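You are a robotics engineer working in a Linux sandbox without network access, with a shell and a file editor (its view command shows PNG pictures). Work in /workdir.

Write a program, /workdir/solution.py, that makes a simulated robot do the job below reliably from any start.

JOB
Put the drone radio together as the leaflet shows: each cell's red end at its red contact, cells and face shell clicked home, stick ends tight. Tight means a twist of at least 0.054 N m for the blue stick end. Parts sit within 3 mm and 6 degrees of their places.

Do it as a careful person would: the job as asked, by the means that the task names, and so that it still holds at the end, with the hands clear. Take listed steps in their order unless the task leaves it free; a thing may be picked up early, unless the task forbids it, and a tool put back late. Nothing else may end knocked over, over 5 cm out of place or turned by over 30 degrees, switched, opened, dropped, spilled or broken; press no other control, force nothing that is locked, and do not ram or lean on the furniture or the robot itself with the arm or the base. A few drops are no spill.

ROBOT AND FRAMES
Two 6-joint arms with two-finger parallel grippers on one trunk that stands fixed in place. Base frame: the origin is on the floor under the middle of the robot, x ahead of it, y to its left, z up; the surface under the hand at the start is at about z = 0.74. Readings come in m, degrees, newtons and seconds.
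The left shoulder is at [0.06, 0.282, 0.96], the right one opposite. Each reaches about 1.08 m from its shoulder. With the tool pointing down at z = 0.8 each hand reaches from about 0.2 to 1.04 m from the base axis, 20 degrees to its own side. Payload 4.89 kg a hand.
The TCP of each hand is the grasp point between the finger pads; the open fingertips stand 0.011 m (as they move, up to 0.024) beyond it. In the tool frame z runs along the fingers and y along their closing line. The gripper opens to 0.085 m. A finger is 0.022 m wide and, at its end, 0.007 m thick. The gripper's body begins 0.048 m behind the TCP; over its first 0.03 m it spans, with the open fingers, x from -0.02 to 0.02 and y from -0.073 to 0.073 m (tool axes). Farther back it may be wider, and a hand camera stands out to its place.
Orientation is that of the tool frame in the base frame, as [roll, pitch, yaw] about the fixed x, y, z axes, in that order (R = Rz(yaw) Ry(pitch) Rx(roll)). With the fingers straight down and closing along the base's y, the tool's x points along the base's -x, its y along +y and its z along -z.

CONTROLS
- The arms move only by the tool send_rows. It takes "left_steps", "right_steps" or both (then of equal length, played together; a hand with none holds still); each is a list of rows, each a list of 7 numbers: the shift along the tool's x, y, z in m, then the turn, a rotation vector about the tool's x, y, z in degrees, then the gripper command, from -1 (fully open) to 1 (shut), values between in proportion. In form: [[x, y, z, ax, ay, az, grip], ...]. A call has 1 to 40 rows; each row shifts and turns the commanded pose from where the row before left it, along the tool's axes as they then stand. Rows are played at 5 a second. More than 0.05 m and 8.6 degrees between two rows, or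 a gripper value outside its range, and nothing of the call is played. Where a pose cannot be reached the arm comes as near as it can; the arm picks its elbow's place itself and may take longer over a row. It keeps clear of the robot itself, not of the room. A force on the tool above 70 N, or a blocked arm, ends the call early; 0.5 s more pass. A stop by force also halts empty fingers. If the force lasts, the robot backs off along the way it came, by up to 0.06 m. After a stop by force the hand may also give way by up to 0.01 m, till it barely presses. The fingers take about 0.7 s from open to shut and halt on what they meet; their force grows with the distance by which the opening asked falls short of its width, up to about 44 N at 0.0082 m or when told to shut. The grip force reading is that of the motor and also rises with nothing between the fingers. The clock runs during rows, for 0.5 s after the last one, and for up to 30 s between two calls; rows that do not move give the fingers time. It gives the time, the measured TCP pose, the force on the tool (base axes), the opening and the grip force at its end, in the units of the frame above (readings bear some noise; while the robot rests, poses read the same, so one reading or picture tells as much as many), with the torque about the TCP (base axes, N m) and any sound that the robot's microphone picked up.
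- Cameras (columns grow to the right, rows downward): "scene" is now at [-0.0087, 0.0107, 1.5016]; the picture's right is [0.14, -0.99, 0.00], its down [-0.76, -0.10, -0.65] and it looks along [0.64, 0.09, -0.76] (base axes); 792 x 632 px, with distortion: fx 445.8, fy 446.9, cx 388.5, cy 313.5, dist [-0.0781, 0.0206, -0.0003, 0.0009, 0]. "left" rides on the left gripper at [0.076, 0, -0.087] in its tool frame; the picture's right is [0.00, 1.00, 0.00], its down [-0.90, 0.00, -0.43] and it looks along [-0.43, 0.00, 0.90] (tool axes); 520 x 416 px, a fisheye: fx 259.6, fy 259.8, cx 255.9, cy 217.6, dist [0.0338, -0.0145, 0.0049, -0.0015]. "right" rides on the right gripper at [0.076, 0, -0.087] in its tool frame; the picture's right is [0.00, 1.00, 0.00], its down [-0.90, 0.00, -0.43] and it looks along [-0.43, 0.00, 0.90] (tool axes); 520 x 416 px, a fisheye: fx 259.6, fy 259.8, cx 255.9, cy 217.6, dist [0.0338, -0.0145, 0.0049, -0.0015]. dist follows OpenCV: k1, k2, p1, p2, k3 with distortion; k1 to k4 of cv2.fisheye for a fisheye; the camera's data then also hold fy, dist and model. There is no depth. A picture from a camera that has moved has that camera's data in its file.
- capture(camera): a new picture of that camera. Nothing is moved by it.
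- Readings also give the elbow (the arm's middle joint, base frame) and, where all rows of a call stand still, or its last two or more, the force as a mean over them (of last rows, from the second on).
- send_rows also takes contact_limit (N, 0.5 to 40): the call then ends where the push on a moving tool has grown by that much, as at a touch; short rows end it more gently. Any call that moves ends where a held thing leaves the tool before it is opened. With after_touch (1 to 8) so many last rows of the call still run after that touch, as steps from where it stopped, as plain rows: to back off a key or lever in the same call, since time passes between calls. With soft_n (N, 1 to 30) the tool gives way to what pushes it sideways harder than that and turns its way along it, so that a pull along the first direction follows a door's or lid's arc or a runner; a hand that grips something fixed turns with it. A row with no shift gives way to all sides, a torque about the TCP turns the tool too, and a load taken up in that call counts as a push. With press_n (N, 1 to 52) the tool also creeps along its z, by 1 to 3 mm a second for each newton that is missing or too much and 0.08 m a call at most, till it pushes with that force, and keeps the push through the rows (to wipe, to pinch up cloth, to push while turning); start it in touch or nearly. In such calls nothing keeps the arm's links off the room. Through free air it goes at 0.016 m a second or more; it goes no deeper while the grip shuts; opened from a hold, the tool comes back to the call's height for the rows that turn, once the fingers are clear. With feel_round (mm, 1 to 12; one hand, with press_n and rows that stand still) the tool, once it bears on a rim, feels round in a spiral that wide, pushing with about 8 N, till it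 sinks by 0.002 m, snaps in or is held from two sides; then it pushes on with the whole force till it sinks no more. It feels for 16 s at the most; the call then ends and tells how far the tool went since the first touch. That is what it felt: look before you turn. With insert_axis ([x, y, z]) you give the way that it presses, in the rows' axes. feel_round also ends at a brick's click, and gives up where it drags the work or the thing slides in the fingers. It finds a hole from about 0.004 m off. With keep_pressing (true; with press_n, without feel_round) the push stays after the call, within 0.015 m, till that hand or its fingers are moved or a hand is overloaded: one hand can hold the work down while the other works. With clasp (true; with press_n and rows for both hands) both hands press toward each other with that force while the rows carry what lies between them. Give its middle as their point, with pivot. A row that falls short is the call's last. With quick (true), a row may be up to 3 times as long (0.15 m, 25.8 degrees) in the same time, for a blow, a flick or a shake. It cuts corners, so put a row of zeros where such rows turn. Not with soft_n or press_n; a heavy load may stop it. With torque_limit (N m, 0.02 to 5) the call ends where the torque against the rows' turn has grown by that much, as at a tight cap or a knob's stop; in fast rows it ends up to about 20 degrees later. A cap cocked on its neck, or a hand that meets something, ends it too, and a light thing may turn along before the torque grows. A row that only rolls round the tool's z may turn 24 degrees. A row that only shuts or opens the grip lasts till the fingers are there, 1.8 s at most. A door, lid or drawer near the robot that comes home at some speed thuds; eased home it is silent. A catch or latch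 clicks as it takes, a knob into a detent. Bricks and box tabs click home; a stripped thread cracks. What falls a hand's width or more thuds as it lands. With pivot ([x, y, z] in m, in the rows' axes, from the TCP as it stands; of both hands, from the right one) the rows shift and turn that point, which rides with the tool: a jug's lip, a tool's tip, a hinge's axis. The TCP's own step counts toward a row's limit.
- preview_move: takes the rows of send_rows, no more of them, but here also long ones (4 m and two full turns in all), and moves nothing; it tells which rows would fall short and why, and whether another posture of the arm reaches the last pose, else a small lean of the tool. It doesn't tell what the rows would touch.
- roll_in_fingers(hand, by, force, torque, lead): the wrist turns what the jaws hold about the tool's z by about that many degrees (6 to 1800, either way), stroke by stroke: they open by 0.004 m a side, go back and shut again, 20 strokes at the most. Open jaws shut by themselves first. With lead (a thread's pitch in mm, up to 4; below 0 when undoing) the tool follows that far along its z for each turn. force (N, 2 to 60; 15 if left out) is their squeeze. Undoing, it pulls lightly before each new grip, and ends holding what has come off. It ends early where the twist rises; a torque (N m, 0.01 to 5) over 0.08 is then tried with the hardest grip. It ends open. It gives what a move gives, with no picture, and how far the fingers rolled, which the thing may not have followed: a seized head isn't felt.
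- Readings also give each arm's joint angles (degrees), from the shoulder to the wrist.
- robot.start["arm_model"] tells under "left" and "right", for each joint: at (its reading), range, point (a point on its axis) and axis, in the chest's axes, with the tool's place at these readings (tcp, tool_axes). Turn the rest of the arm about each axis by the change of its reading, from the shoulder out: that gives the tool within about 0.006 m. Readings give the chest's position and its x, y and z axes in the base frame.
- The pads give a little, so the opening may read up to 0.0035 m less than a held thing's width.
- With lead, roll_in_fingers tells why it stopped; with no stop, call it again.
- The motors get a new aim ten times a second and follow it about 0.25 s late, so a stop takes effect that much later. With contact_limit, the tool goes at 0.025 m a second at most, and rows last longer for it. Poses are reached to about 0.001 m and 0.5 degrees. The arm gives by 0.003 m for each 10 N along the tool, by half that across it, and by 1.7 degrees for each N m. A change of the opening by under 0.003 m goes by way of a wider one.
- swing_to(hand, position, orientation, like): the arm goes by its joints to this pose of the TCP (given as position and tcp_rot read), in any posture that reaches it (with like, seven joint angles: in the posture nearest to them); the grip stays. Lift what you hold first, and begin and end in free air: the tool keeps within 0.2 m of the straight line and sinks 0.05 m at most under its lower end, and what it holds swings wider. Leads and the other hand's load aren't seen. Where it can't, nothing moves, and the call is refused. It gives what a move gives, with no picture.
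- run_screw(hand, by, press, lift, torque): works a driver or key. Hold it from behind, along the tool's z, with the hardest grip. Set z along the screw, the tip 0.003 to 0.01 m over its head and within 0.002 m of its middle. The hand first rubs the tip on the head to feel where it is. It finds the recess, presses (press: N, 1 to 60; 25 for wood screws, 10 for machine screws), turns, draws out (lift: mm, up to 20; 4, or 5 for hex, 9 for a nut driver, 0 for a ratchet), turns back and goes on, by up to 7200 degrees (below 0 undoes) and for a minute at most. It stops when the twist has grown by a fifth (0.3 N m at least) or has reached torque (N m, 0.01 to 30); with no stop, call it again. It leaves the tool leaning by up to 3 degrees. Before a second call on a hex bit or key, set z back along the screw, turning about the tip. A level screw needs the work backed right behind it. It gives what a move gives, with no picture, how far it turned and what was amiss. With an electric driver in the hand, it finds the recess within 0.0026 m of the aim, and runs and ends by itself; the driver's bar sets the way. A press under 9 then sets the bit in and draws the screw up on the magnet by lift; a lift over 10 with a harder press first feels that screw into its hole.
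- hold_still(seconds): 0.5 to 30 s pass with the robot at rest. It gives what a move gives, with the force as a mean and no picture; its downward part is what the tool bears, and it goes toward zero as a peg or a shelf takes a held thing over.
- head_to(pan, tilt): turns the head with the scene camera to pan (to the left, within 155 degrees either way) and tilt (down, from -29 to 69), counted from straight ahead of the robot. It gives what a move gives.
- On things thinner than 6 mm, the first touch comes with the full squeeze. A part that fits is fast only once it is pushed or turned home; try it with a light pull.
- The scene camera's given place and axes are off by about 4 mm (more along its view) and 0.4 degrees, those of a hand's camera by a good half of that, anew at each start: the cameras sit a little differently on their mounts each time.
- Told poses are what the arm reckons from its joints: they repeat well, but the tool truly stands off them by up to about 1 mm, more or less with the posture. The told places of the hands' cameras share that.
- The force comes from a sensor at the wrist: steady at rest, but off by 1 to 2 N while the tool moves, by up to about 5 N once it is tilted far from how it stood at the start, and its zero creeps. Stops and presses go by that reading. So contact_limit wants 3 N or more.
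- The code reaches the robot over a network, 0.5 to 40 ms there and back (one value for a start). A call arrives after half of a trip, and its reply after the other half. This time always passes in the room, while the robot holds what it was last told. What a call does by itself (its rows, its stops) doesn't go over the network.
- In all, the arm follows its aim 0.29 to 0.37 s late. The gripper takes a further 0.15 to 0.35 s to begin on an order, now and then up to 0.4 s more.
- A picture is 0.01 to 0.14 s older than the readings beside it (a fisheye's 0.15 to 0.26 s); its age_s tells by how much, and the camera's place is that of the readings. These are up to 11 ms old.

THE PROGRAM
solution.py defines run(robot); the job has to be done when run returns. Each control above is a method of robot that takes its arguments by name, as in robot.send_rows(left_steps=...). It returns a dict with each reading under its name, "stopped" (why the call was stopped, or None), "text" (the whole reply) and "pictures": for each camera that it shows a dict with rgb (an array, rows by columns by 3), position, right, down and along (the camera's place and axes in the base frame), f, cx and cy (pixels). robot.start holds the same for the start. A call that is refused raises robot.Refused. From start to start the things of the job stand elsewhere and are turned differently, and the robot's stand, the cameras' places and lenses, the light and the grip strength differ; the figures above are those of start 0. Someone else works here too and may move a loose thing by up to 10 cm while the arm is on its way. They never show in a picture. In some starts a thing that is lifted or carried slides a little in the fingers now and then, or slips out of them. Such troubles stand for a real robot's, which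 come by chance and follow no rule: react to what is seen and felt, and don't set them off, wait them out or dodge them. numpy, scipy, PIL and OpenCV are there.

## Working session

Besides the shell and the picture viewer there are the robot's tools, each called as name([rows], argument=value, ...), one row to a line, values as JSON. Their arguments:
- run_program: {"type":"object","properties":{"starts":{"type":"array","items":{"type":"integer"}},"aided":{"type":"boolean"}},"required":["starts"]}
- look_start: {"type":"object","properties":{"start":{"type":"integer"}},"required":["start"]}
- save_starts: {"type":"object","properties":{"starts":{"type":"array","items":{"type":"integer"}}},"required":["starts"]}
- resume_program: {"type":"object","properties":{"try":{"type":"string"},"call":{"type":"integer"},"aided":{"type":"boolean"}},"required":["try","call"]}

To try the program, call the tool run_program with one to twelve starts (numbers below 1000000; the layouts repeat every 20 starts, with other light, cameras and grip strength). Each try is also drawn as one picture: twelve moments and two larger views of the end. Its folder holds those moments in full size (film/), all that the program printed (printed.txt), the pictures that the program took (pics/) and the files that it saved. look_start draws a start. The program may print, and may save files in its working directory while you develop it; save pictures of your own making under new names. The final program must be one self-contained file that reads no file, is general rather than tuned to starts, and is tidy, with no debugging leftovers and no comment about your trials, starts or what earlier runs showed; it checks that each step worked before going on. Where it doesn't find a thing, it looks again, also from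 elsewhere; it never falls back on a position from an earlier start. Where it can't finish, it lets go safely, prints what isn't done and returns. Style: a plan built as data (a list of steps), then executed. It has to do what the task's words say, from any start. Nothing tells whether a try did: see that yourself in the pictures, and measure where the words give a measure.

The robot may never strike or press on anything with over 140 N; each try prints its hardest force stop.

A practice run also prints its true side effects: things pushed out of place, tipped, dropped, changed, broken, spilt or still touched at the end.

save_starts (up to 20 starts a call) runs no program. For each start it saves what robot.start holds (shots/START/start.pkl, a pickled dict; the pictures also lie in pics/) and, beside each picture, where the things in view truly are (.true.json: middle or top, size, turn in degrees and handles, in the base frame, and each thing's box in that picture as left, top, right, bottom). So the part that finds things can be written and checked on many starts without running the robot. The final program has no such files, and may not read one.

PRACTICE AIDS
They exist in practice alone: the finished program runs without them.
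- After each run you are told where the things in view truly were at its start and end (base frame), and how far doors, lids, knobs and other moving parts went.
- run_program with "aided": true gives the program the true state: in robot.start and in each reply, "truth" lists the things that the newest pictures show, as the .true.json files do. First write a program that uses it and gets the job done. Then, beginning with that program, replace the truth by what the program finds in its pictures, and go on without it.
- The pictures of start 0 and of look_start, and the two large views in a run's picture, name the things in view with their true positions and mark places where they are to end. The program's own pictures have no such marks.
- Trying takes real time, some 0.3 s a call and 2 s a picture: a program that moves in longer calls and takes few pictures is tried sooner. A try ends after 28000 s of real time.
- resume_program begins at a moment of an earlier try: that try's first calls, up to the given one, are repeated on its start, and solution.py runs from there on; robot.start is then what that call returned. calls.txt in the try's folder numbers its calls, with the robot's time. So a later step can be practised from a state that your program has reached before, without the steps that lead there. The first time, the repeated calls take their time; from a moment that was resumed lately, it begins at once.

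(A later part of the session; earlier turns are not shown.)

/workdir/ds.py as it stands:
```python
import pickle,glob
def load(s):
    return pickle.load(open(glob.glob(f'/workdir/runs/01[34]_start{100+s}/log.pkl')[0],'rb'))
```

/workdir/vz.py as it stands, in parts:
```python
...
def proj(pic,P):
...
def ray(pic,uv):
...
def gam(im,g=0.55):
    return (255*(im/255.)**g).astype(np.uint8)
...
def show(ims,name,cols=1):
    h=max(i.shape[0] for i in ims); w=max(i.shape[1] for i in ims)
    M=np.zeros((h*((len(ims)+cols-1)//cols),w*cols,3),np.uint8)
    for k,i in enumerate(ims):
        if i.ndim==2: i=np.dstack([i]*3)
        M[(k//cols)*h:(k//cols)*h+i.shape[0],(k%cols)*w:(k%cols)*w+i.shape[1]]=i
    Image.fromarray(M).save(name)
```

View /workdir/v/a.png

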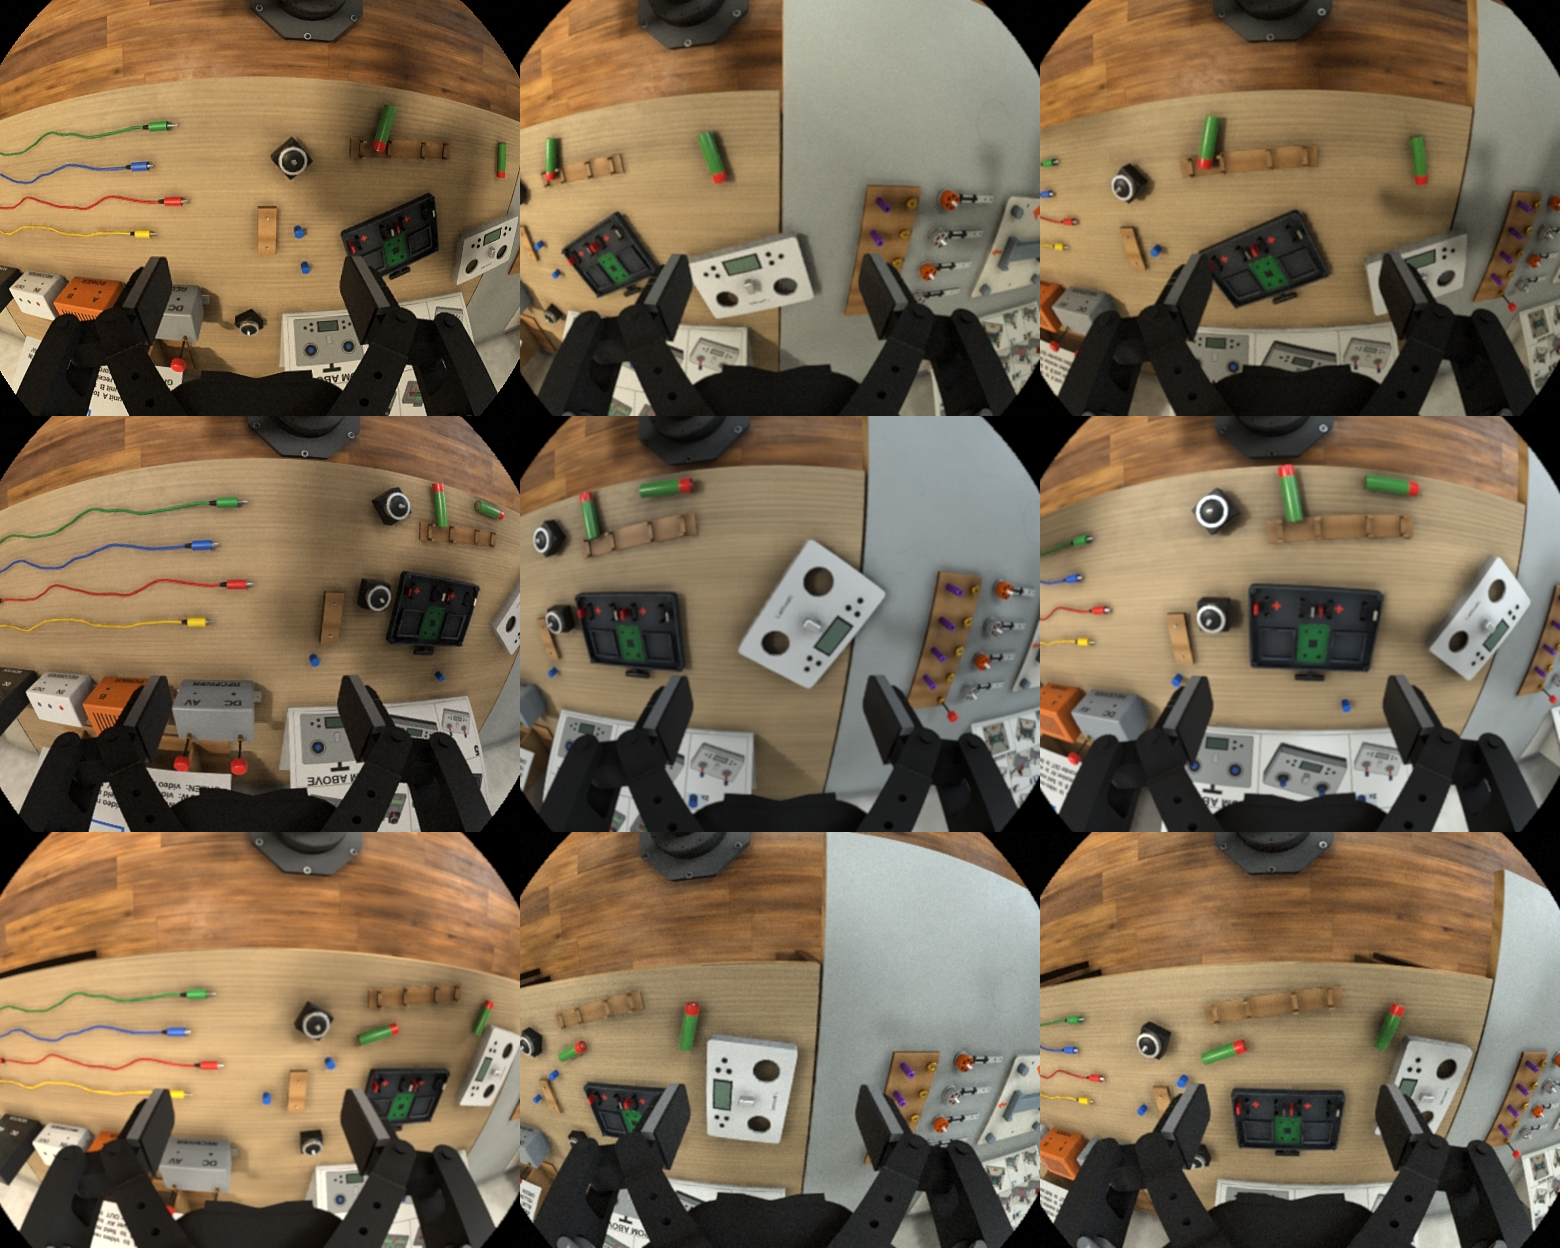

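```bash
cd /workdir && python3 - <<'E'
from vz import *
from ds import load
import collections
for s in range(20):
    L=load(s); T={}
    for l in L:
        for t in l['truth']: T[(t['name'],round(t['centre'][0],2),round(t['centre'][1],2))]=t
    if s==3: print(sorted(set((k[0],tuple(t['size']),t['tilt']) for k,t in T.items())))
    lf=[t for k,t in T.items() if k[0]=='radio leaflet']; rc=[t for k,t in T.items() if 'receiver' in k[0]]
    o=f'{s} '
    if lf:
        t=lf[0]; a=np.radians(t['yaw']); ex=np.array([np.cos(a),np.sin(a)]); ey=np.array([-np.sin(a),np.cos(a)])
        d=[(round(float(-(np.array(p['centre'][:2])-t['centre'][:2])@ey),3),round(float((np.array(p['centre'][:2])-t['centre'][:2])@ex),2),k[0][-9:]) for k,p in T.items() if any(w in k[0] for w in('shell','gimbal','stick end'))]
        o+=f"leaf {t['centre']} {t['yaw']} {sorted(d)[:2]}"
    if rc:
        t=rc[0]; d=[(round(float(np.hypot(*np.maximum(np.abs(np.array(p['centre'][:2])-t['centre'][:2])-np.array(t['size'][1::-1])/2,0))),3),k[0][-6:]) for k,p in T.items() if any(w in k[0] for w in('gimbal','stick end'))]
        o+=f" rec {t['centre']} {sorted(d)[0]}"
    print(o)
L=pickle.load(open('runs/003_start0/log.pkl','rb'))
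def crop(p,c,h,k=6):
    u,v=np.round(proj(p,c)).astype(int); return gam(cv2.resize(p['rgb'][max(v-h,0):v+h,max(u-h,0):u+h],None,fx=k,fy=k,interpolation=cv2.INTER_CUBIC),0.7)
L12=pickle.load(open('runs/012_start40/log.pkl','rb'))
ims=[crop(L[i]['pic'],[0.682,-0.222,0.765],48,4) for i in (16,19,20,21)]
ims+=[crop(L[i]['pic'],[0.664,-0.077,0.749],24,8) for i in (22,23,24)]+[crop(L[25]['pic'],[0.596,-0.033,0.749],64,3)]
ims+=[gam(cv2.resize(L12[i]['pic']['rgb'][222:308,210:296],None,fx=4.46,fy=4.46,interpolation=cv2.INTER_CUBIC),0.6) for i in (5,7,14,16)]
show(ims,'v/a.png',4)
E
```

```text
0 leaf [0.882, 0.013, 0.873] -95.0 [(0.131, 0.11, 'stick end'), (0.175, 0.05, 'ck gimbal')]
1 leaf [0.891, 0.067, 0.873] -92.0 [(0.159, -0.09, 'stick end'), (0.196, 0.18, 'stick end')]
2 leaf [0.893, 0.153, 0.873] -96.0 [(0.08, 0.3, 'stick end'), (0.218, 0.08, 'ack shell')]
[('blue plug', (0.013, 0.013, 0.046), 90), ('blue stick end', (0.014, 0.014, 0.018), 0), ('brass thumb nut', (0.016, 0.016, 0.011), 0), ('cell rest', (0.18, 0.028, 0.017), 0), ('green plug', (0.013, 0.013, 0.05), 90), ('lithium cell', (0.065, 0.018, 0.018), 0), ('lithium cell', (0.065, 0.018, 0.018), 11), ('orange motor arm', (0.123, 0.03, 0.035), 0), ('peg block', (0.028, 0.08, 0.015), 0), ('peg board', (0.084, 0.24, 0.014), 0), ('purple spacer', (0.011, 0.011, 0.03), 0), ('radio back shell', (0.17, 0.139, 0.022), 0), ('radio face shell', (0.17, 0.118, 0.034), 0), ('radio leaflet', (0.42, 0.193, 0.265), 0), ('red antenna', (0.016, 0.016, 0.058), 0), ('red plug', (0.013, 0.013, 0.046), 90), ('stick gimbal', (0.04, 0.04, 0.045), 0), ('yellow plug', (0.013, 0.013, 0.05), 90)]
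3 leaf [0.937, 0.061, 0.873] -88.0 [(0.084, 0.27, 'ck gimbal'), (0.208, 0.17, 'stick end')]
4 leaf [0.969, 0.193, 0.873] -85.0 [(0.249, 0.02, 'ack shell'), (0.271, 0.31, 'ck gimbal')]
5 leaf [0.865, 0.072, 0.873] -85.0 [(0.192, 0.24, 'ck gimbal'), (0.207, 0.18, 'stick end')]
6 leaf [0.992, 0.056, 0.873] -100.0 [(0.214, 0.13, 'ck gimbal'), (0.265, 0.01, 'ack shell')]
7 leaf [0.83, 0.102, 0.873] -90.0 [(0.231, -0.32, 'ace shell'), (0.251, -0.07, 'ack shell')]
8 leaf [0.843, 0.081, 0.873] -101.0 [(0.172, 0.17, 'stick end'), (0.173, 0.32, 'ck gimbal')]
9 leaf [0.907, 0.104, 0.873] -90.0 [(0.186, 0.12, 'ck gimbal'), (0.239, 0.18, 'stick end')]
10 leaf [0.91, -0.003, 0.873] -91.0 [(0.233, 0.08, 'ck gimbal'), (0.242, 0.24, 'stick end')]
11 leaf [0.951, 0.11, 0.873] -84.0 [(0.172, 0.12, 'stick end'), (0.213, -0.28, 'ace shell')]
12 leaf [0.955, 0.207, 0.873] -83.0 [(0.217, 0.25, 'ck gimbal'), (0.218, -0.26, 'ace shell')]
13 leaf [0.946, 0.217, 0.873] -101.0 [(0.128, 0.22, 'stick end'), (0.237, 0.24, 'ck gimbal')]
14 leaf [0.784, 0.164, 0.873] -89.0 [(0.129, 0.18, 'stick end'), (0.184, -0.2, 'ace shell')]
15 leaf [0.828, 0.138, 0.873] -93.0 [(0.174, 0.23, 'stick end'), (0.245, 0.1, 'ack shell')]
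16 leaf [0.894, 0.182, 0.873] -89.0 [(0.171, 0.23, 'stick end'), (0.211, 0.36, 'stick end')]
17 leaf [0.91, 0.187, 0.873] -96.0 [(0.132, 0.31, 'ck gimbal'), (0.184, 0.23, 'stick end')]
18 leaf [1.017, 0.128, 0.873] -93.0 [(0.177, 0.24, 'ck gimbal'), (0.263, 0.07, 'ack shell')]
19 leaf [0.83, 0.139, 0.873] -89.0 [(0.126, 0.28, 'stick end'), (0.208, 0.02, 'ack shell')]
```

View /workdir/v/a.png

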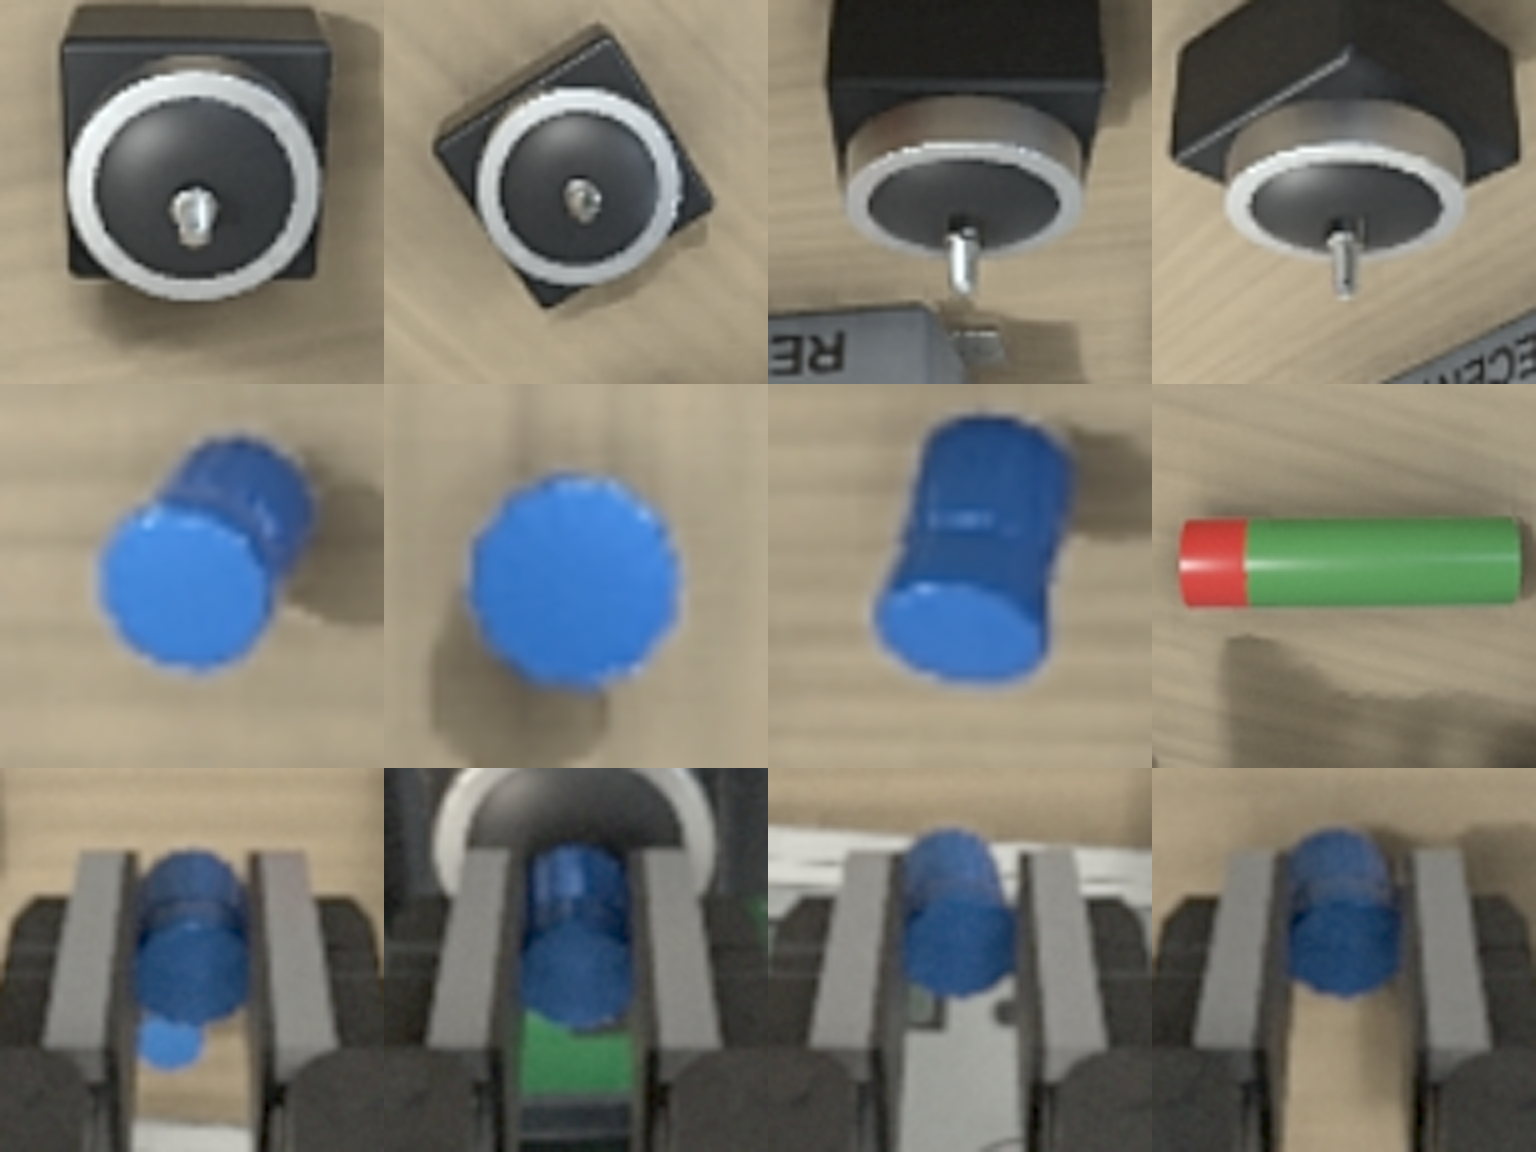

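```bash
cd /workdir && python3 - <<'E'
from vz import *
from ds import load
np.set_printoptions(precision=2,suppress=True,linewidth=200)
def samp(p,P,h=1):
    u,v=np.round(proj(p,P)).astype(int); return np.median(p['rgb'][v-h:v+h+1,u-h:u+h+1].reshape(-1,3),0)
def wood(p):
    a=p['rgb'][::3,::3].reshape(-1,3).astype(float)+1
    rg=np.log(a[:,0]/a[:,1]); gb=np.log(a[:,1]/a[:,2]); ok=(a[:,1]>50)&(rg>0)&(rg<0.3)&(gb>0.12)&(gb<0.5)
    c=np.array([np.median(rg[ok]),np.median(gb[ok])])
    for _ in range(5):
        w=(np.hypot(rg-c[0],gb-c[1])<0.06)&(a[:,1]>50); c=np.array([np.median(rg[w]),np.median(gb[w])])
    return np.median(a[w],0),c,w.mean()
for s in range(0,20,1):
    L=load(s); W=[wood(l['pic']) for l in L]
    C=np.array([w[1] for w in W[2:]]); G=np.array([w[0][1] for w in W[2:]])
    o=f"{s} R{W[0][1]} S{W[1][1]} L{C.min(0)}{C.max(0)} G{G.min():.0f}-{G.max():.0f} fr{min(w[2] for w in W[2:]):.2f}"
    for nm,z,dx in (('radio face shell',0.76,0.02),('lithium cell',0,-0.01),('blue stick end',0,0),('radio back shell',0.744,0.05)):
        i=[i for i,l in enumerate(L) if l['tag']==nm][0]; l=L[i]
        t=min([t for t in l['truth'] if t['name']==nm],key=lambda t:np.hypot(*(np.array(t['centre'][:2])-l['state']['left_position'][:2])))
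        a=np.radians(t['yaw']); P=np.array(t['centre'])+dx*np.array([np.cos(a),np.sin(a),0]); P[2]=z or P[2]
        o+=' '+str((samp(l['pic'],P)/W[i][0]*[170,148,112]).astype(int))
    print(o)
E
```

```text
0 R[0.16 0.33] S[0.15 0.33] L[0.21 0.33][0.23 0.36] G98-118 fr0.17 [178 181 174] [ 80 145  72] [ 35  93 190] [49 52 54]
1 R[0.19 0.32] S[0.18 0.34] L[0.12 0.24][0.15 0.28] G113-150 fr0.21 [220 223 218] [ 61 111  53] [ 40 101 197] [53 55 58]
2 R[0.18 0.31] S[0.2  0.33] L[0.2  0.32][0.22 0.35] G103-136 fr0.26 [187 188 183] [ 88 165  79] [ 39 103 206] [50 53 53]
3 R[0.22 0.42] S[0.06 0.17] L[0.18 0.36][0.19 0.39] G126-162 fr0.18 [177 179 177] [ 80 152  68] [ 31  87 176] [58 60 60]
4 R[0.15 0.32] S[0.07 0.11] L[0.16 0.28][0.18 0.31] G115-141 fr0.23 [195 197 190] [ 64 133  57] [ 33  92 187] [53 57 60]
5 R[0.15 0.27] S[0.21 0.33] L[0.15 0.25][0.18 0.3 ] G121-167 fr0.21 [198 200 192] [152 212 138] [ 41 108 202] [59 62 64]
6 R[0.17 0.32] S[0.21 0.34] L[0.17 0.26][0.19 0.29] G143-179 fr0.20 [173 175 168] [ 71 138  64] [ 37  96 181] [46 49 51]
7 R[0.22 0.41] S[0.01 0.13] L[0.03 0.13][0.21 0.41] G123-175 fr0.29 [201 173 134] [ 61 111  52] [ 40 103 198] [54 56 58]
8 R[0.16 0.29] S[0.18 0.31] L[0.17 0.26][0.2  0.32] G112-143 fr0.18 [204 205 199] [ 94 175  85] [ 36  98 196] [52 56 59]
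9 R[0.08 0.29] S[0.13 0.32] L[0.11 0.23][0.13 0.26] G125-157 fr0.29 [208 212 206] [ 68 136  62] [ 45 105 199] [55 57 59]
10 R[0.1  0.22] S[0.14 0.26] L[0.1  0.22][0.12 0.24] G105-135 fr0.23 [221 224 220] [ 89 170  82] [ 35  95 190] [53 56 60]
11 R[0.16 0.26] S[0.12 0.24] L[0.15 0.24][0.17 0.27] G116-134 fr0.24 [187 190 182] [ 74 141  72] [ 38  99 190] [44 46 50]
12 R[0.16 0.32] S[0.14 0.22] L[0.14 0.28][0.16 0.31] G146-193 fr0.23 [147 148 140] [ 72 139  63] [ 38  96 185] [46 49 50]
13 R[0.2  0.35] S[0.01 0.11] L[0.15 0.3 ][0.17 0.34] G121-159 fr0.25 [174 175 168] [47 84 39] [ 37  96 186] [56 59 59]
14 R[0.19 0.31] S[0.17 0.33] L[0.22 0.31][0.24 0.35] G125-149 fr0.23 [210 213 207] [ 76 149  66] [ 36  95 187] [58 61 62]
15 R[0.18 0.31] S[0.13 0.28] L[0.15 0.25][0.17 0.3 ] G116-144 fr0.24 [197 196 190] [ 76 149  69] [ 41 107 209] [64 67 70]
16 R[0.17 0.34] S[0.06 0.12] L[0.17 0.37][0.19 0.41] G126-149 fr0.20 [180 181 175] [ 81 148  71] [ 37  97 191] [45 49 51]
17 R[0.21 0.38] S[0.03 0.16] L[0.17 0.35][0.2  0.38] G104-130 fr0.23 [219 221 217] [ 74 146  66] [ 37  98 201] [53 54 56]
18 R[0.2  0.34] S[0.15 0.32] L[0.13 0.27][0.15 0.3 ] G128-159 fr0.17 [190 195 189] [ 78 132  66] [ 36  99 193] [52 56 58]
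19 R[0.2  0.36] S[0.19 0.35] L[0.17 0.33][0.2  0.37] G150-170 fr0.23 [201 201 196] [ 89 151  78] [ 39 100 194] [57 57 59]
```

```bash
mkdir -p /workdir/src && cd /workdir && cat > src/a_geom.py <<'E'
"""Puts the drone radio together: cells, gimbals, face shell and stick ends.

The parts are found by matching solid models of them to the cameras' pictures. Poses are
4 x 4 matrices in the base frame, lengths are metres and angles degrees unless noted.
"""
from collections import namedtuple
from dataclasses import dataclass, field

import cv2
import numpy as np
from scipy.spatial.transform import Rotation

MM = 0.001
TABLE = 0.740
UP = np.array([0.0, 0.0, 1.0])


# ---------------------------------------------------------------------------------------------
# Frames
# ---------------------------------------------------------------------------------------------

def turn(axes, degrees):
    return Rotation.from_euler(axes, degrees, degrees=True).as_matrix()


def frame(origin=(0.0, 0.0, 0.0), rotation=np.eye(3)):
    pose = np.eye(4)
    pose[:3, :3], pose[:3, 3] = rotation, origin
    return pose


def inverse(pose):
    return frame(-pose[:3, :3].T @ pose[:3, 3], pose[:3, :3].T)


def apply(pose, points):
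    return np.asarray(points) @ pose[:3, :3].T + pose[:3, 3]


def shifted(pose, shift):
    return frame(pose[:3, 3] + shift, pose[:3, :3])


def at_height(pose, z):
    return shifted(pose, UP * (z - pose[2, 3]))


def nudged(pose, twist, axes=np.eye(3)):
    """The pose shifted by twist[:3] and turned about its origin by twist[3:] (radians)."""
    spin = Rotation.from_rotvec(axes @ twist[3:]).as_matrix()
    return frame(pose[:3, 3] + axes @ twist[:3], spin @ pose[:3, :3])


def unit(vectors):
    return vectors / np.maximum(np.linalg.norm(vectors, axis=-1, keepdims=True), 1e-12)


def angle_between(a, b):
    return np.degrees(np.arccos(np.clip(unit(a) @ unit(b), -1, 1)))


def bearing(vector):
    return np.degrees(np.arctan2(vector[1], vector[0]))


def wrap(degrees):
    return (degrees + 180) % 360 - 180


def apart(a, b):
    """Horizontal distance between the origins of two poses."""
    return np.linalg.norm(a[:2, 3] - b[:2, 3])


def ramp(values, zero, one):
    return np.clip((values - zero) / (one - zero), 0, 1)


E
cat > src/b_models.py <<'E'
# ---------------------------------------------------------------------------------------------
# Solid models
# ---------------------------------------------------------------------------------------------

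# Where two finishes meet, the one listed first tells how the edge looks: its side is the higher
# one in the given mix of red, green and blue. Polished steel mirrors its surroundings.
FINISHES = ('red', 'green', 'blue', 'ring', 'steel', 'black', 'white', 'none')
RED, GREEN, BLUE, RING, STEEL, BLACK, WHITE, NONE = range(len(FINISHES))
EDGE_MIX = np.array([[1, -1, 0], [-1, 1, 0], [-1, 0, 1], [0, 0, 1], [0, 0, 0], [-1, 0, 0],
                     [0, 0, 1], [0, 0, 0]], np.float32)
SHADES = (RED, GREEN, BLUE, BLACK, WHITE)
SHADE_OF = np.array([RED, GREEN, BLUE, WHITE, STEEL, BLACK, WHITE, NONE])

Solid = namedtuple('Solid', 'finish round centre half traced')


def box(finish, x, y, half_x, half_y, bottom, top, traced=True):
    """A box, in millimetres. The outline of a traced solid is used to measure poses."""
    return Solid(finish, False, np.array([x, y, (bottom + top) / 2]) * MM,
                 np.array([half_x, half_y, (top - bottom) / 2]) * MM, traced)


def rod(finish, x, y, radius, bottom, top, traced=True):
    """An upright cylinder, in millimetres."""
    return box(finish, x, y, radius, radius, bottom, top, traced)._replace(round=True)


class Model:
    """A union of boxes and cylinders."""

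    def __init__(self, solids, spacing=1.5 * MM):
        self.solids, self.spacing = solids, spacing
        self.finish = np.array([s.finish for s in solids])
        self.round = np.array([s.round for s in solids])
        self.centres = np.array([s.centre for s in solids])
        self.halves = np.array([s.half for s in solids])
        low, high = (self.centres - self.halves).min(0), (self.centres + self.halves).max(0)
        self.middle, self.half = (low + high) / 2, (high - low) / 2
        self.radius = np.linalg.norm(self.half)
        self.creases = [line for s in solids if s.traced for line in self._creases(s)]

    def _line(self, middle, direction, half):
        steps = np.linspace(-half, half, max(1, int(2 * half / self.spacing)) + 2)[1:-1]
        return middle + steps[:, None] * direction, np.tile(direction, (len(steps), 1))

    def _creases(self, solid):
        axes = np.eye(3)
        if solid.round:
            count = max(12, int(2 * np.pi * solid.half[0] / self.spacing))
            angles = np.linspace(0, 2 * np.pi, count, endpoint=False)
            out = np.column_stack([np.cos(angles), np.sin(angles), 0 * angles])
            for side in (1, -1) if solid.half[2] > 0.3 * MM else (1,):
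                yield solid.centre + solid.half * (out + side * UP), np.cross(UP, out)
            return
        for along in (0, 1):
            for up in (1, -1) if solid.half[2] > 0.3 * MM else (1,):
                for side in (1, -1):
                    middle = solid.centre + solid.half * (side * axes[1 - along] + up * UP)
                    yield self._line(middle, axes[along], 0.92 * solid.half[along])

    def outline(self, eye):
        """Points and tangents of all edges that may show from a point of the model's frame."""
        lines = list(self.creases)
        for solid in self.solids:
            offset = (eye - solid.centre)[:2]
            distance = np.linalg.norm(offset)
            if solid.round and solid.traced and solid.half[2] > 2 * MM and distance > solid.half[0]:
                for side in (1, -1):
                    angle = np.arctan2(offset[1], offset[0])
                    angle += side * np.arccos(solid.half[0] / distance)
                    middle = solid.centre + solid.half * [np.cos(angle), np.sin(angle), 0]
                    lines.append(self._line(middle, UP, solid.half[2]))
        return [np.concatenate(column) for column in zip(*lines)]

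    def cast(self, eye, rays):
        """Distance and finish that each unit ray from the eye meets first."""
        depth, finish = np.full(len(rays), np.inf), np.full(len(rays), NONE)
        ahead = rays @ (self.middle - eye)
        close = np.flatnonzero(np.sum((self.middle - eye) ** 2) - ahead ** 2 < self.radius ** 2)
        rays = np.where(np.abs(rays[close]) < 1e-9, 1e-9, rays[close])
        offset = eye - self.centres
        enter, leave = np.zeros((len(rays), len(offset))), np.inf
        for axis in range(3):
            middle = np.outer(1 / rays[:, axis], -offset[:, axis])
            spread = np.outer(1 / np.abs(rays[:, axis]), self.halves[:, axis])
            enter, leave = np.maximum(enter, middle - spread), np.minimum(leave, middle + spread)
        if self.round.any():
            flat = offset[self.round, :2]
            a, b = np.sum(rays[:, :2] ** 2, 1)[:, None], rays[:, :2] @ flat.T
            c = np.sum(flat ** 2, 1) - self.halves[self.round, 0] ** 2
            root = np.sqrt(np.maximum(b * b - a * c, 0))
            enter[:, self.round] = np.maximum(enter[:, self.round], (-b - root) / a)
            leave[:, self.round] = np.minimum(leave[:, self.round], (-b + root) / a)
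        enter[enter >= leave] = np.inf
        depth[close] = enter.min(1)
        finish[close] = np.where(np.isfinite(depth[close]), self.finish[enter.argmin(1)], NONE)
        return depth, finish

    def distance(self, points):
        """Distance of each point from the model; negative inside."""
        offset = np.abs(points[:, None] - self.centres)
        excess = offset - self.halves
        radial = np.hypot(offset[..., 0], offset[..., 1]) - self.halves[:, 0]
        excess[:, self.round, 0], excess[:, self.round, 1] = radial[:, self.round], -1
        outside = np.linalg.norm(np.maximum(excess, 0), axis=-1)
        return (outside + np.minimum(excess.max(-1), 0)).min(1)


Body = namedtuple('Body', 'model pose')


def cast(bodies, eye, rays):
    """Distance, finish and index of the body that each ray meets first."""
    depth, finish = np.full(len(rays), np.inf), np.full(len(rays), NONE)
    owner = np.full(len(rays), -1)
    for index, (model, pose) in enumerate(bodies):
        hit, hit_finish = model.cast(apply(inverse(pose), eye), rays @ pose[:3, :3])
        first = hit < depth
        depth[first], finish[first], owner[first] = hit[first], hit_finish[first], index
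    return depth, finish, owner


def clearance(bodies, points):
    """Distance of each point from the nearest of the bodies."""
    gaps = [model.distance(apply(inverse(pose), points)) for model, pose in bodies]
    return np.min(gaps, axis=0) if gaps else np.full(len(points), np.inf)


def back_shell_model():
    """x runs along the shell towards the cells' red contacts, y towards the antenna."""
    solids = [box(BLACK, 0, 0, 85, 59, 0, 4),
              box(BLACK, 0, 65, 4, 6, 3, 11, False), box(BLACK, 0, 75.5, 20, 4.5, 2, 12, False),
              box(GREEN, 0, 21, 20, 29, 4, 5.5), box(BLACK, 0, 20, 6, 6, 5.5, 6.5),
              box(BLACK, -10, 40, 3, 3, 5.5, 6.5), box(BLACK, 9, 39, 2.5, 2.5, 5.5, 6.5),
              box(BLACK, -8, 2, 2, 2, 5.5, 6.5), box(BLACK, 10, 2, 2, 2, 5.5, 6.5)]
    for side in (1, -1):
        bay, pocket = 40 * side, 48 * side
        solids += [box(BLACK, 83.5 * side, 0, 1.5, 59, 4, 13),
                   box(BLACK, 0, 57.5 * side, 85, 1.5, 4, 13),
                   box(RED, bay + 10, -31, 5, 1.2, 4, 4.2), box(RED, bay + 10, -31, 1.2, 5, 4, 4.2),
                   box(RED, bay + 34.5, -31, 1.5, 6, 4, 22, False),
                   box(STEEL, bay - 34.5, -31, 1.5, 6, 4, 22, False)]
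        for end in (1, -1):
            solids += [box(BLACK, pocket + 21.8 * end, 22, 1.5, 23.3, 4, 11, False),
                       box(BLACK, pocket, 22 + 21.8 * end, 23.3, 1.5, 4, 11, False),
                       box(BLACK, bay + 22 * end, -31, 3, 12, 4, 8, False),
                       box(BLACK, bay + 22 * end, -41.5, 3, 1.5, 4, 20, False),
                       box(BLACK, bay + 22 * end, -20.5, 3, 1.5, 4, 20, False)]
    return Model(solids, 2 * MM)


def face_shell_model():
    """The axes are those of the back shell; the lug in the middle is its handle."""
    solids = [box(WHITE, 0, 0, 85, 59, 0, 20), box(STEEL, 0, 0, 6, 10, 20, 34, False),
              box(BLACK, 0, -35.75, 26.5, 13.75, 20, 20.5),
              box(STEEL, 0, -35.75, 23.5, 10.75, 20, 20.6, False)]
    for side in (1, -1):
        solids.append(rod(BLACK, 48 * side, 22, 18.3, 19.9, 20.05, False))
        solids += [rod(BLACK, x * side, y, 4, 20, 22) for x, y in ((42, -28), (42, -43), (58, -35))]
    return Model(solids, 2 * MM)


BACK_SHELL = back_shell_model()
FACE_SHELL = face_shell_model()
CELL = Model([rod(GREEN, 0, 0, 9, -32.5, 19.5), rod(RED, 0, 0, 9, 19.5, 32.5)])
GIMBAL = Model([box(BLACK, 0, 0, 20, 20, 0, 22), rod(STEEL, 0, 0, 18, 22, 29.9, False),
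                rod(RING, 0, 0, 18, 29.9, 30), rod(BLACK, 0, 0, 14.3, 29.9, 30.05),
                rod(STEEL, 0, 0, 2.2, 30, 45, False)])
STICK_END = Model([rod(BLUE, 0, 0, 6.3, 0, 13), rod(BLUE, 0, 0, 7, 13, 18)], 1 * MM)


def fingertip_depth(gap):
    """How far the fingertips stand beyond the TCP at an opening."""
    return np.interp(gap / MM, (0, 21, 32, 42, 64, 85), (24, 24.2, 23.2, 22, 17.7, 10.7)) * MM


def gripper_model(gap):
    """Fingers, their links and the palm, in the tool frame."""
    inner, tip = gap / 2 / MM, fingertip_depth(gap) / MM
    solids = [box(NONE, 0, 0, 38, 40, -110, -62, False)]
    for side in (1, -1):
        solids += [box(NONE, 0, side * (inner + 3.8), 11.3, 4, tip - 40, tip, False),
                   box(NONE, 0, side * (inner + 11), 14, 9, tip - 60, tip - 32, False),
                   box(NONE, 0, side * (inner + 30), 14, 12, tip - 70, tip - 38, False),
                   box(NONE, 0, side * (inner / 2 + 34), 20, 28, -85, tip - 52, False)]
    return Model(solids)


E
cat > src/c_vision.py <<'E'
# ---------------------------------------------------------------------------------------------
# Pictures
# ---------------------------------------------------------------------------------------------

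WOOD = np.array([172, 147, 115], np.float32)
WORK_AREA = ((0.30, -0.36), (0.93, 0.52))


def camera_pose(picture):
    axes = np.column_stack([picture['right'], picture['down'], picture['along']])
    return frame(picture['position'], Rotation.from_matrix(axes).as_matrix())


@dataclass
class Camera:
    """What is learnt about a camera: the table's hue in it and how it truly sits on its mount."""
    hue: np.ndarray = None
    correction: np.ndarray = field(default_factory=lambda: np.zeros(6))


class View:
    """A picture, balanced on the wood of the table. Blinds are bodies that block the sight."""

    def __init__(self, picture, camera, blinds=()):
        self.camera, self.blinds = camera, list(blinds)
        self.told = camera_pose(picture)
        self.fisheye = picture['model'] == 'fisheye'
        self.focal = np.array([picture['f'], picture['fy']])
        self.centre = np.array([picture['cx'], picture['cy']])
        self.dist = picture['dist']
        self.image = self._balanced(picture['rgb'].astype(np.float32))

    @property
    def pose(self):
        return nudged(self.told, self.camera.correction, self.told[:3, :3])

    def _balanced(self, rgb):
        smooth = cv2.blur(rgb, (3, 3)) + 1
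        if self.camera.hue is None:
            (x0, y0), (x1, y1) = WORK_AREA
            grid = np.mgrid[x0:x1:0.01, y0:y1 - 0.2:0.01, TABLE:TABLE + 1].reshape(3, -1).T
            hues = -np.diff(np.log(self.sample(smooth, self.project(grid)) + 1e-3), axis=-1)
            hues = hues[(hues[:, 1] > 0.16) & (hues[:, 0] > 0) & (hues[:, 0] < 0.32)]
            near = np.linalg.norm(hues[:, None] - hues[::10], axis=-1) < 0.04
            self.camera.hue = np.median(hues[near[:, near.sum(0).argmax()]], axis=0)
        hues = -np.diff(np.log(smooth), axis=-1)
        wood = (np.linalg.norm(hues - self.camera.hue, axis=-1) < 0.07) & (smooth[..., 1] > 50)
        level = np.median(smooth[wood, 1]) if wood.mean() > 0.02 else WOOD[1]
        tint = np.exp([self.camera.hue[0], 0, -self.camera.hue[1]])
        return (rgb * WOOD / (level * tint)).astype(np.float32)

    def project(self, points, pose=None):
        local = apply(inverse(self.pose if pose is None else pose), points)
        k = self.dist
        if self.fisheye:
            radius = np.hypot(local[..., 0], local[..., 1]) + 1e-12
            theta = np.arctan2(radius, local[..., 2])
            scale = theta * np.polyval([k[3], k[2], k[1], k[0], 1], theta ** 2) / radius
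            return local[..., :2] * scale[..., None] * self.focal + self.centre
        x, y = np.moveaxis(local[..., :2] / np.maximum(local[..., 2:], 1e-3), -1, 0)
        square = x * x + y * y
        scale = np.polyval([k[4], k[1], k[0], 1], square)
        bent = [x * scale + 2 * k[2] * x * y + k[3] * (square + 2 * x * x),
                y * scale + 2 * k[3] * x * y + k[2] * (square + 2 * y * y)]
        return np.stack(bent, -1) * self.focal + self.centre

    @staticmethod
    def sample(image, pixels):
        """The image at an array of pixel positions."""
        flat = pixels.reshape(-1, 2).astype(np.float32)
        padded = np.resize(flat, (len(flat) // 256 + 1, 256, 2))
        values = cv2.remap(image, padded, None, cv2.INTER_LINEAR).reshape(-1, 3)
        return values[:len(flat)].reshape(pixels.shape[:-1] + (3,))

    def sees(self, points):
        """Which of the points are in the picture and not behind a blind."""
        pose, pixels = self.pose, self.project(points)
        rays = unit(points - pose[:3, 3])
        inside = np.all((pixels > 3) & (pixels < np.array(self.image.shape[1::-1]) - 4), axis=-1)
        inside &= rays @ pose[:3, 2] > np.cos(np.radians(59))
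        depth = cast(self.blinds, pose[:3, 3], rays[inside])[0]
        inside[inside] = depth > np.linalg.norm(points[inside] - pose[:3, 3], axis=-1)
        return inside

    def shades(self, points):
        """For each of the SHADES, how surely the picture shows it at each point."""
        red, green, blue = np.moveaxis(self.sample(self.image, self.project(points)) + 5, -1, 0)
        light = (red + green + blue) / 3
        warmth, greenness = (red - blue) / light, (green - np.maximum(red, blue)) / green
        plain = ramp(np.abs(warmth), 0.3, 0.15) * ramp(greenness, 0.2, 0.1)
        return {RED: ramp((red - np.maximum(green, blue)) / red, 0.3, 0.5) * ramp(red, 50, 80),
                GREEN: ramp(greenness, 0.08, 0.22),
                BLUE: ramp((blue - red) / blue, 0.25, 0.5) * ramp(green / red, 0.9, 1.2),
                BLACK: ramp(light, 95, 70) * np.maximum(plain, ramp(light, 55, 40)),
                WHITE: ramp(light, 90, 125) * plain}


# ---------------------------------------------------------------------------------------------
# Finding parts
# ---------------------------------------------------------------------------------------------

def grid_about(centre, count, step, z):
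    """A square of (2 count + 1) squared points, row by row."""
    steps = np.arange(-count, count + 1) * step
    x, y = np.meshgrid(centre[0] + steps, centre[1] + steps, indexing='ij')
    return np.column_stack([x.ravel(), y.ravel(), np.full(x.size, z)])


def resting(model, rotation, xy, floor=TABLE):
    """The pose of a model whose middle is over xy and whose lowest point is on the floor."""
    halves = np.abs(rotation[2]) * model.halves
    reach = np.where(model.round, np.hypot(halves[:, 0], halves[:, 1]) + halves[:, 2], halves.sum(1))
    middle = rotation @ model.middle
    lowest = np.min(model.centres @ rotation[2] - reach)
    return frame([xy[0] - middle[0], xy[1] - middle[1], floor - lowest], rotation)


def templates(kind, pose, eye, points, size):
    """Weights that compare each shade on the part, where it belongs, with where it does not."""
    finish = cast([Body(kind.model, pose)], eye, unit(points - eye))[1].reshape(size, size)
    shade = SHADE_OF[finish]
    region = cv2.dilate((finish != NONE).astype(np.uint8), np.ones((7, 7), np.uint8)) > 0
    weights = {}
    for wanted in kind.shades:
        inside, outside = shade == wanted, region & (shade != wanted) & (shade != STEEL)
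        if inside.sum() > 3:
            weights[wanted] = (inside / inside.sum() - outside / outside.sum()).astype(np.float32)
    return weights


def spot(kind, view, area, attitudes, known=(), floor=TABLE):
    """Rough poses, as (score, pose), at which a picture shows a kind of part within an area."""
    eye, step = view.pose[:3, 3], kind.grain
    z = floor + kind.level
    inner = int(kind.model.radius * 1.25 / step) + 3
    search = int(max(0.12 * (eye[2] - z), kind.model.radius * 0.6) / step)
    size, pitch = 2 * (inner + search) + 1, 2 * search * step
    spots = []
    for x in np.arange(area[0][0], area[1][0] + 1e-6, pitch) + pitch / 2:
        for y in np.arange(area[0][1], area[1][1] + 1e-6, pitch) + pitch / 2:
            points = grid_about((x, y), inner + search, step, z)
            maps = view.shades(points)
            if min(maps[shade].sum() for shade in kind.shades) < 4:
                continue
            seen = view.sees(points)
            explained = SHADE_OF[cast(known, eye, unit(points - eye))[1]]
            maps = {shade: (maps[shade] * (seen & (explained != shade))).astype(np.float32)
                    .reshape(size, size) for shade in kind.shades}
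            if min(shade_map.sum() for shade_map in maps.values()) < 4:
                continue
            points = grid_about((x, y), inner, step, z)
            poses = [resting(kind.model, attitude, (x, y), floor) for attitude in attitudes]
            scores = np.zeros((len(poses), 2 * search + 1, 2 * search + 1), np.float32)
            for score, pose in zip(scores, poses):
                weights = templates(kind, pose, eye, points, 2 * inner + 1)
                for shade, weight in weights.items():
                    score += cv2.matchTemplate(maps[shade], weight, cv2.TM_CCORR) / len(kind.shades)
            best = scores.max(0)
            peaks = (best >= cv2.dilate(best, np.ones((7, 7), np.uint8))) & (best > 0.2)
            for i, j in np.argwhere(peaks):
                shift = np.array([i - search, j - search, 0]) * step
                spots.append((best[i, j], shifted(poses[scores[:, i, j].argmax()], shift)))
    return distinct(kind, spots)


def middle_of(kind, pose):
    return apply(pose, kind.model.middle)


def distinct(kind, rated):
    """The best of each cluster of (score, pose) pairs, best first."""
    kept = []
    for score, pose in sorted(rated, key=lambda pair: -pair[0]):
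        gaps = [np.linalg.norm(middle_of(kind, pose) - middle_of(kind, p)) for _, p in kept]
        if min(gaps, default=1) > 1.6 * kind.model.half.min():
            kept.append((score, pose))
    return kept


# ---------------------------------------------------------------------------------------------
# Measuring poses
# ---------------------------------------------------------------------------------------------

Edges = namedtuple('Edges', 'points normals found weights')
Fit = namedtuple('Fit', 'pose quality support')


def trace(view, bodies, others, reach):
    """Finds the bodies' visible edges in a picture, up to reach pixels from where they belong."""
    eye = view.pose[:3, 3]
    points, tangents = [], []
    for model, pose in bodies:
        local_points, local_tangents = model.outline(apply(inverse(pose), eye))
        points.append(apply(pose, local_points))
        tangents.append(local_tangents @ pose[:3, :3].T)
    points, tangents = np.concatenate(points), np.concatenate(tangents)
    sight = points - eye
    distance = np.linalg.norm(sight, axis=1)
    across = unit(np.cross(sight, tangents)) * (distance / view.focal[0])[:, None]
    offsets = np.array([-1.8, -0.3, 0.3, 1.8])
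    probes = points + offsets[:, None, None] * across
    depth, finish, owner = (values.reshape(4, -1) for values in cast(
        list(bodies) + list(others), eye, unit(probes.reshape(-1, 3) - eye)))
    lead, second = np.minimum(finish[1], finish[2]), np.maximum(finish[1], finish[2])
    usable = (SHADE_OF[lead] != SHADE_OF[second]) & EDGE_MIX[lead].any(axis=1)
    usable &= (finish[0] == finish[1]) & (finish[2] == finish[3])
    usable &= np.minimum(depth[1], depth[2]) > distance - 1.5 * MM
    usable &= np.any((owner[1:3] >= 0) & (owner[1:3] < len(bodies)), axis=0)
    usable &= np.abs(np.sum(unit(sight) * tangents, axis=1)) < 0.95
    for side in (-3, 3):
        usable[usable] = view.sees((points + side * across)[usable])
    if not usable.any():
        return Edges(np.zeros((0, 3)), np.zeros((0, 2)), np.zeros((0, 2)), np.zeros(0))
    across *= np.where(finish[2] == lead, 1, -1)[:, None]
    points, tangents, across, lead = points[usable], tangents[usable], across[usable], lead[usable]

    pixels = view.project(points)
    along = unit(view.project(points + 0.2 * MM * tangents) - pixels)
    normals = along[:, ::-1] * [1, -1]
    normals *= np.sign(np.sum((view.project(points + across) - pixels) * normals, 1))[:, None]
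    steps = np.arange(-reach - 1.5, reach + 1.6, 0.5)
    spots = (pixels[:, None, None] + steps[:, None, None] * normals[:, None, None]
             + np.array([-1, 0, 1])[:, None] * along[:, None, None])
    profile = np.einsum('nsc,nc->ns', view.sample(view.image, spots).mean(2), EDGE_MIX[lead])
    slope = (profile[:, 4:] + profile[:, 3:-1] - profile[:, 1:-3] - profile[:, :-4]) / 3
    steps = steps[2:-2]
    before, here, after = slope[:, :-2], slope[:, 1:-1], slope[:, 2:]
    merit = here * ((here >= before) & (here > after)) * np.exp(-0.5 * (steps[1:-1] / reach) ** 2)
    pick = np.arange(len(merit)), merit.argmax(1)
    bend = np.maximum(2 * here[pick] - before[pick] - after[pick], 1e-6)
    offset = steps[1:-1][pick[1]] + np.clip(0.25 * (after[pick] - before[pick]) / bend, -0.5, 0.5)
    return Edges(points, normals, pixels + offset[:, None] * normals, ramp(merit[pick], 3, 12))


def misses(view, edges, motion=np.eye(4), camera=None):
    """Pixels by which the model's edges, moved by a motion, miss those that were found."""
    return np.sum((view.project(apply(motion, edges.points), camera) - edges.found) * edges.normals, 1)


def fit(parts, pose, views, freedom, others=(), axes=np.eye(3), calibrate=None,
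        reaches=(7, 7, 5, 4, 3, 2, 2, 2)):
    """Refines the pose of rigidly joined parts until their edges lie on those in the views.

    freedom gives the doubt in the first guess: three shifts (mm) and three turns (degrees) in
    the given axes. With calibrate, the mount of that camera is refined along with the pose.
    """
    doubt = np.r_[np.array(freedom[:3]) * MM, np.radians(freedom[3:])]
    state = np.zeros(6)
    if calibrate:
        doubt = np.r_[doubt, [3 * MM] * 3, [np.radians(0.4)] * 3]
        state = np.r_[state, calibrate.correction]
    guess = pose
    for reach in reaches:
        bodies = [Body(model, pose @ place) for model, place in parts]
        traced = [(view, trace(view, bodies, others, reach)) for view in views]

        def errors(trial):
            motion = nudged(guess, trial[:6], axes) @ inverse(pose)
            return np.concatenate([
                misses(view, edges, motion,
                       nudged(view.told, trial[6:], view.told[:3, :3]) if calibrate else None)
                for view, edges in traced])

        strength = np.concatenate([edges.weights for _, edges in traced])
        if len(strength) < 8:
            return Fit(guess, 0.0, 0)
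        error = errors(state)
        jacobian = np.column_stack([(errors(state + 1e-5 * e) - error) / 1e-5
                                    for e in np.eye(len(state))])
        change = np.zeros(len(state))
        for _ in range(5):
            weight = strength / (1 + ((error + jacobian @ change) / (0.25 * reach)) ** 2)
            normal = jacobian.T @ (weight[:, None] * jacobian) + np.diag(doubt ** -2)
            change = -np.linalg.solve(normal, jacobian.T @ (weight * error) + state / doubt ** 2)
        state = state + change
        pose = nudged(guess, state[:6], axes)
        if calibrate:
            calibrate.correction = state[6:]
    agreement = strength * (np.abs(error + jacobian @ change) < 1)
    return Fit(pose, agreement.mean(), agreement.sum())


E
cat > build.sh <<'E'
#!/bin/bash
cd /workdir; cat src/[a-y]_*.py > lib.py
E
chmod +x build.sh; ./build.sh
cat > dv.py <<'E'
from lib import *
import pickle
from vz import show,gam
np.set_printoptions(precision=2,suppress=True,linewidth=200)
NOM=frame((0.0756,0,-0.0872),Rotation.from_matrix(np.column_stack([[0,1,0],[-0.9028,0,-0.430],[-0.430,0,0.9028]])).as_matrix())
def mkview(l,cam):
    p=l['pic']; bl=[]
    if l['cam']!='scene':
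        bl=[Body(gripper_model(l['state'][l['cam']+'_finger_gap']),camera_pose(p)@inverse(NOM))]
    return View(p,cam,bl)
def draw(view,bodies,others=(),k=4,half=None,reach=2,g=0.7):
    e=trace(view,bodies,others,reach); uv=view.project(e.points)
    c=np.round(view.project(apply(bodies[0].pose,bodies[0].model.middle))).astype(int)
    h=half or int(np.abs(uv-c).max()+6)
    im=np.clip(view.image,0,255).astype(np.uint8); im=cv2.copyMakeBorder(im,h,h,h,h,0)[c[1]:c[1]+2*h,c[0]:c[0]+2*h]
    im=gam(cv2.resize(im,None,fx=k,fy=k,interpolation=cv2.INTER_CUBIC),g)
    m=misses(view,e)
    for p,w,d in zip(uv,e.weights,m):
        q=np.round((p-c+h+0.5)*k-0.5).astype(int); cv2.circle(im,tuple(map(int,q)),1,(255,255,0) if w>0.5 and abs(d)<0.5 else (255,0,255) if w>0.5 else (0,255,255),-1)
    return im
def ps(T):
    return f"{np.round(T[:3,3]*1000,2)} {np.round(Rotation.from_matrix(T[:3,:3]).as_euler('xyz',degrees=True),2)}"
E
python3 - <<'E'
from dv import *
import glob
M=[]
for s in range(20):
    st=pickle.load(open(f'shots/{s}/start.pkl','rb'))
    for h in('left','right'):
        T=frame(st[h+'_position'],turn('xyz',st[h+'_tcp_rot'])); m=inverse(T)@camera_pose(st['pictures'][h]); M.append(np.r_[m[:3,3]*1000,m[:3,2]*100,m[:3,0]*100])
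print(np.min(M,0),np.max(M,0),np.mean(M,0),sep='\n')
L=pickle.load(open('runs/003_start0/log.pkl','rb')); cam=Camera()
ims=[]
for i in (28,30,32,33):
    v=mkview(L[i],cam); im=np.clip(v.image,0,255).astype(np.uint8); im=gam(im)
    from vz import ray
    uv=np.stack(np.meshgrid(np.arange(520),np.arange(416)),-1).reshape(-1,2); P=v.pose[:3,3]+0.5*ray(L[i]['pic'],uv)
    ok=v.sees(P).reshape(416,520).astype(np.uint8); ed=cv2.Canny(ok*255,50,100)>0; im[ed]=(255,255,0); ims.append(cv2.resize(im[200:],None,fx=1.5,fy=1.5))
show(ims,'v/a.png',2)
E
```

```text
[ 75.05  -0.8  -87.57 -43.14  -0.12  90.22  -0.16 100.    -0.15]
[ 76.3    0.75 -86.8  -42.81   0.17  90.37   0.26 100.     0.16]
[ 75.64  -0.01 -87.18 -42.99   0.01  90.29   0.03 100.     0.  ]
```

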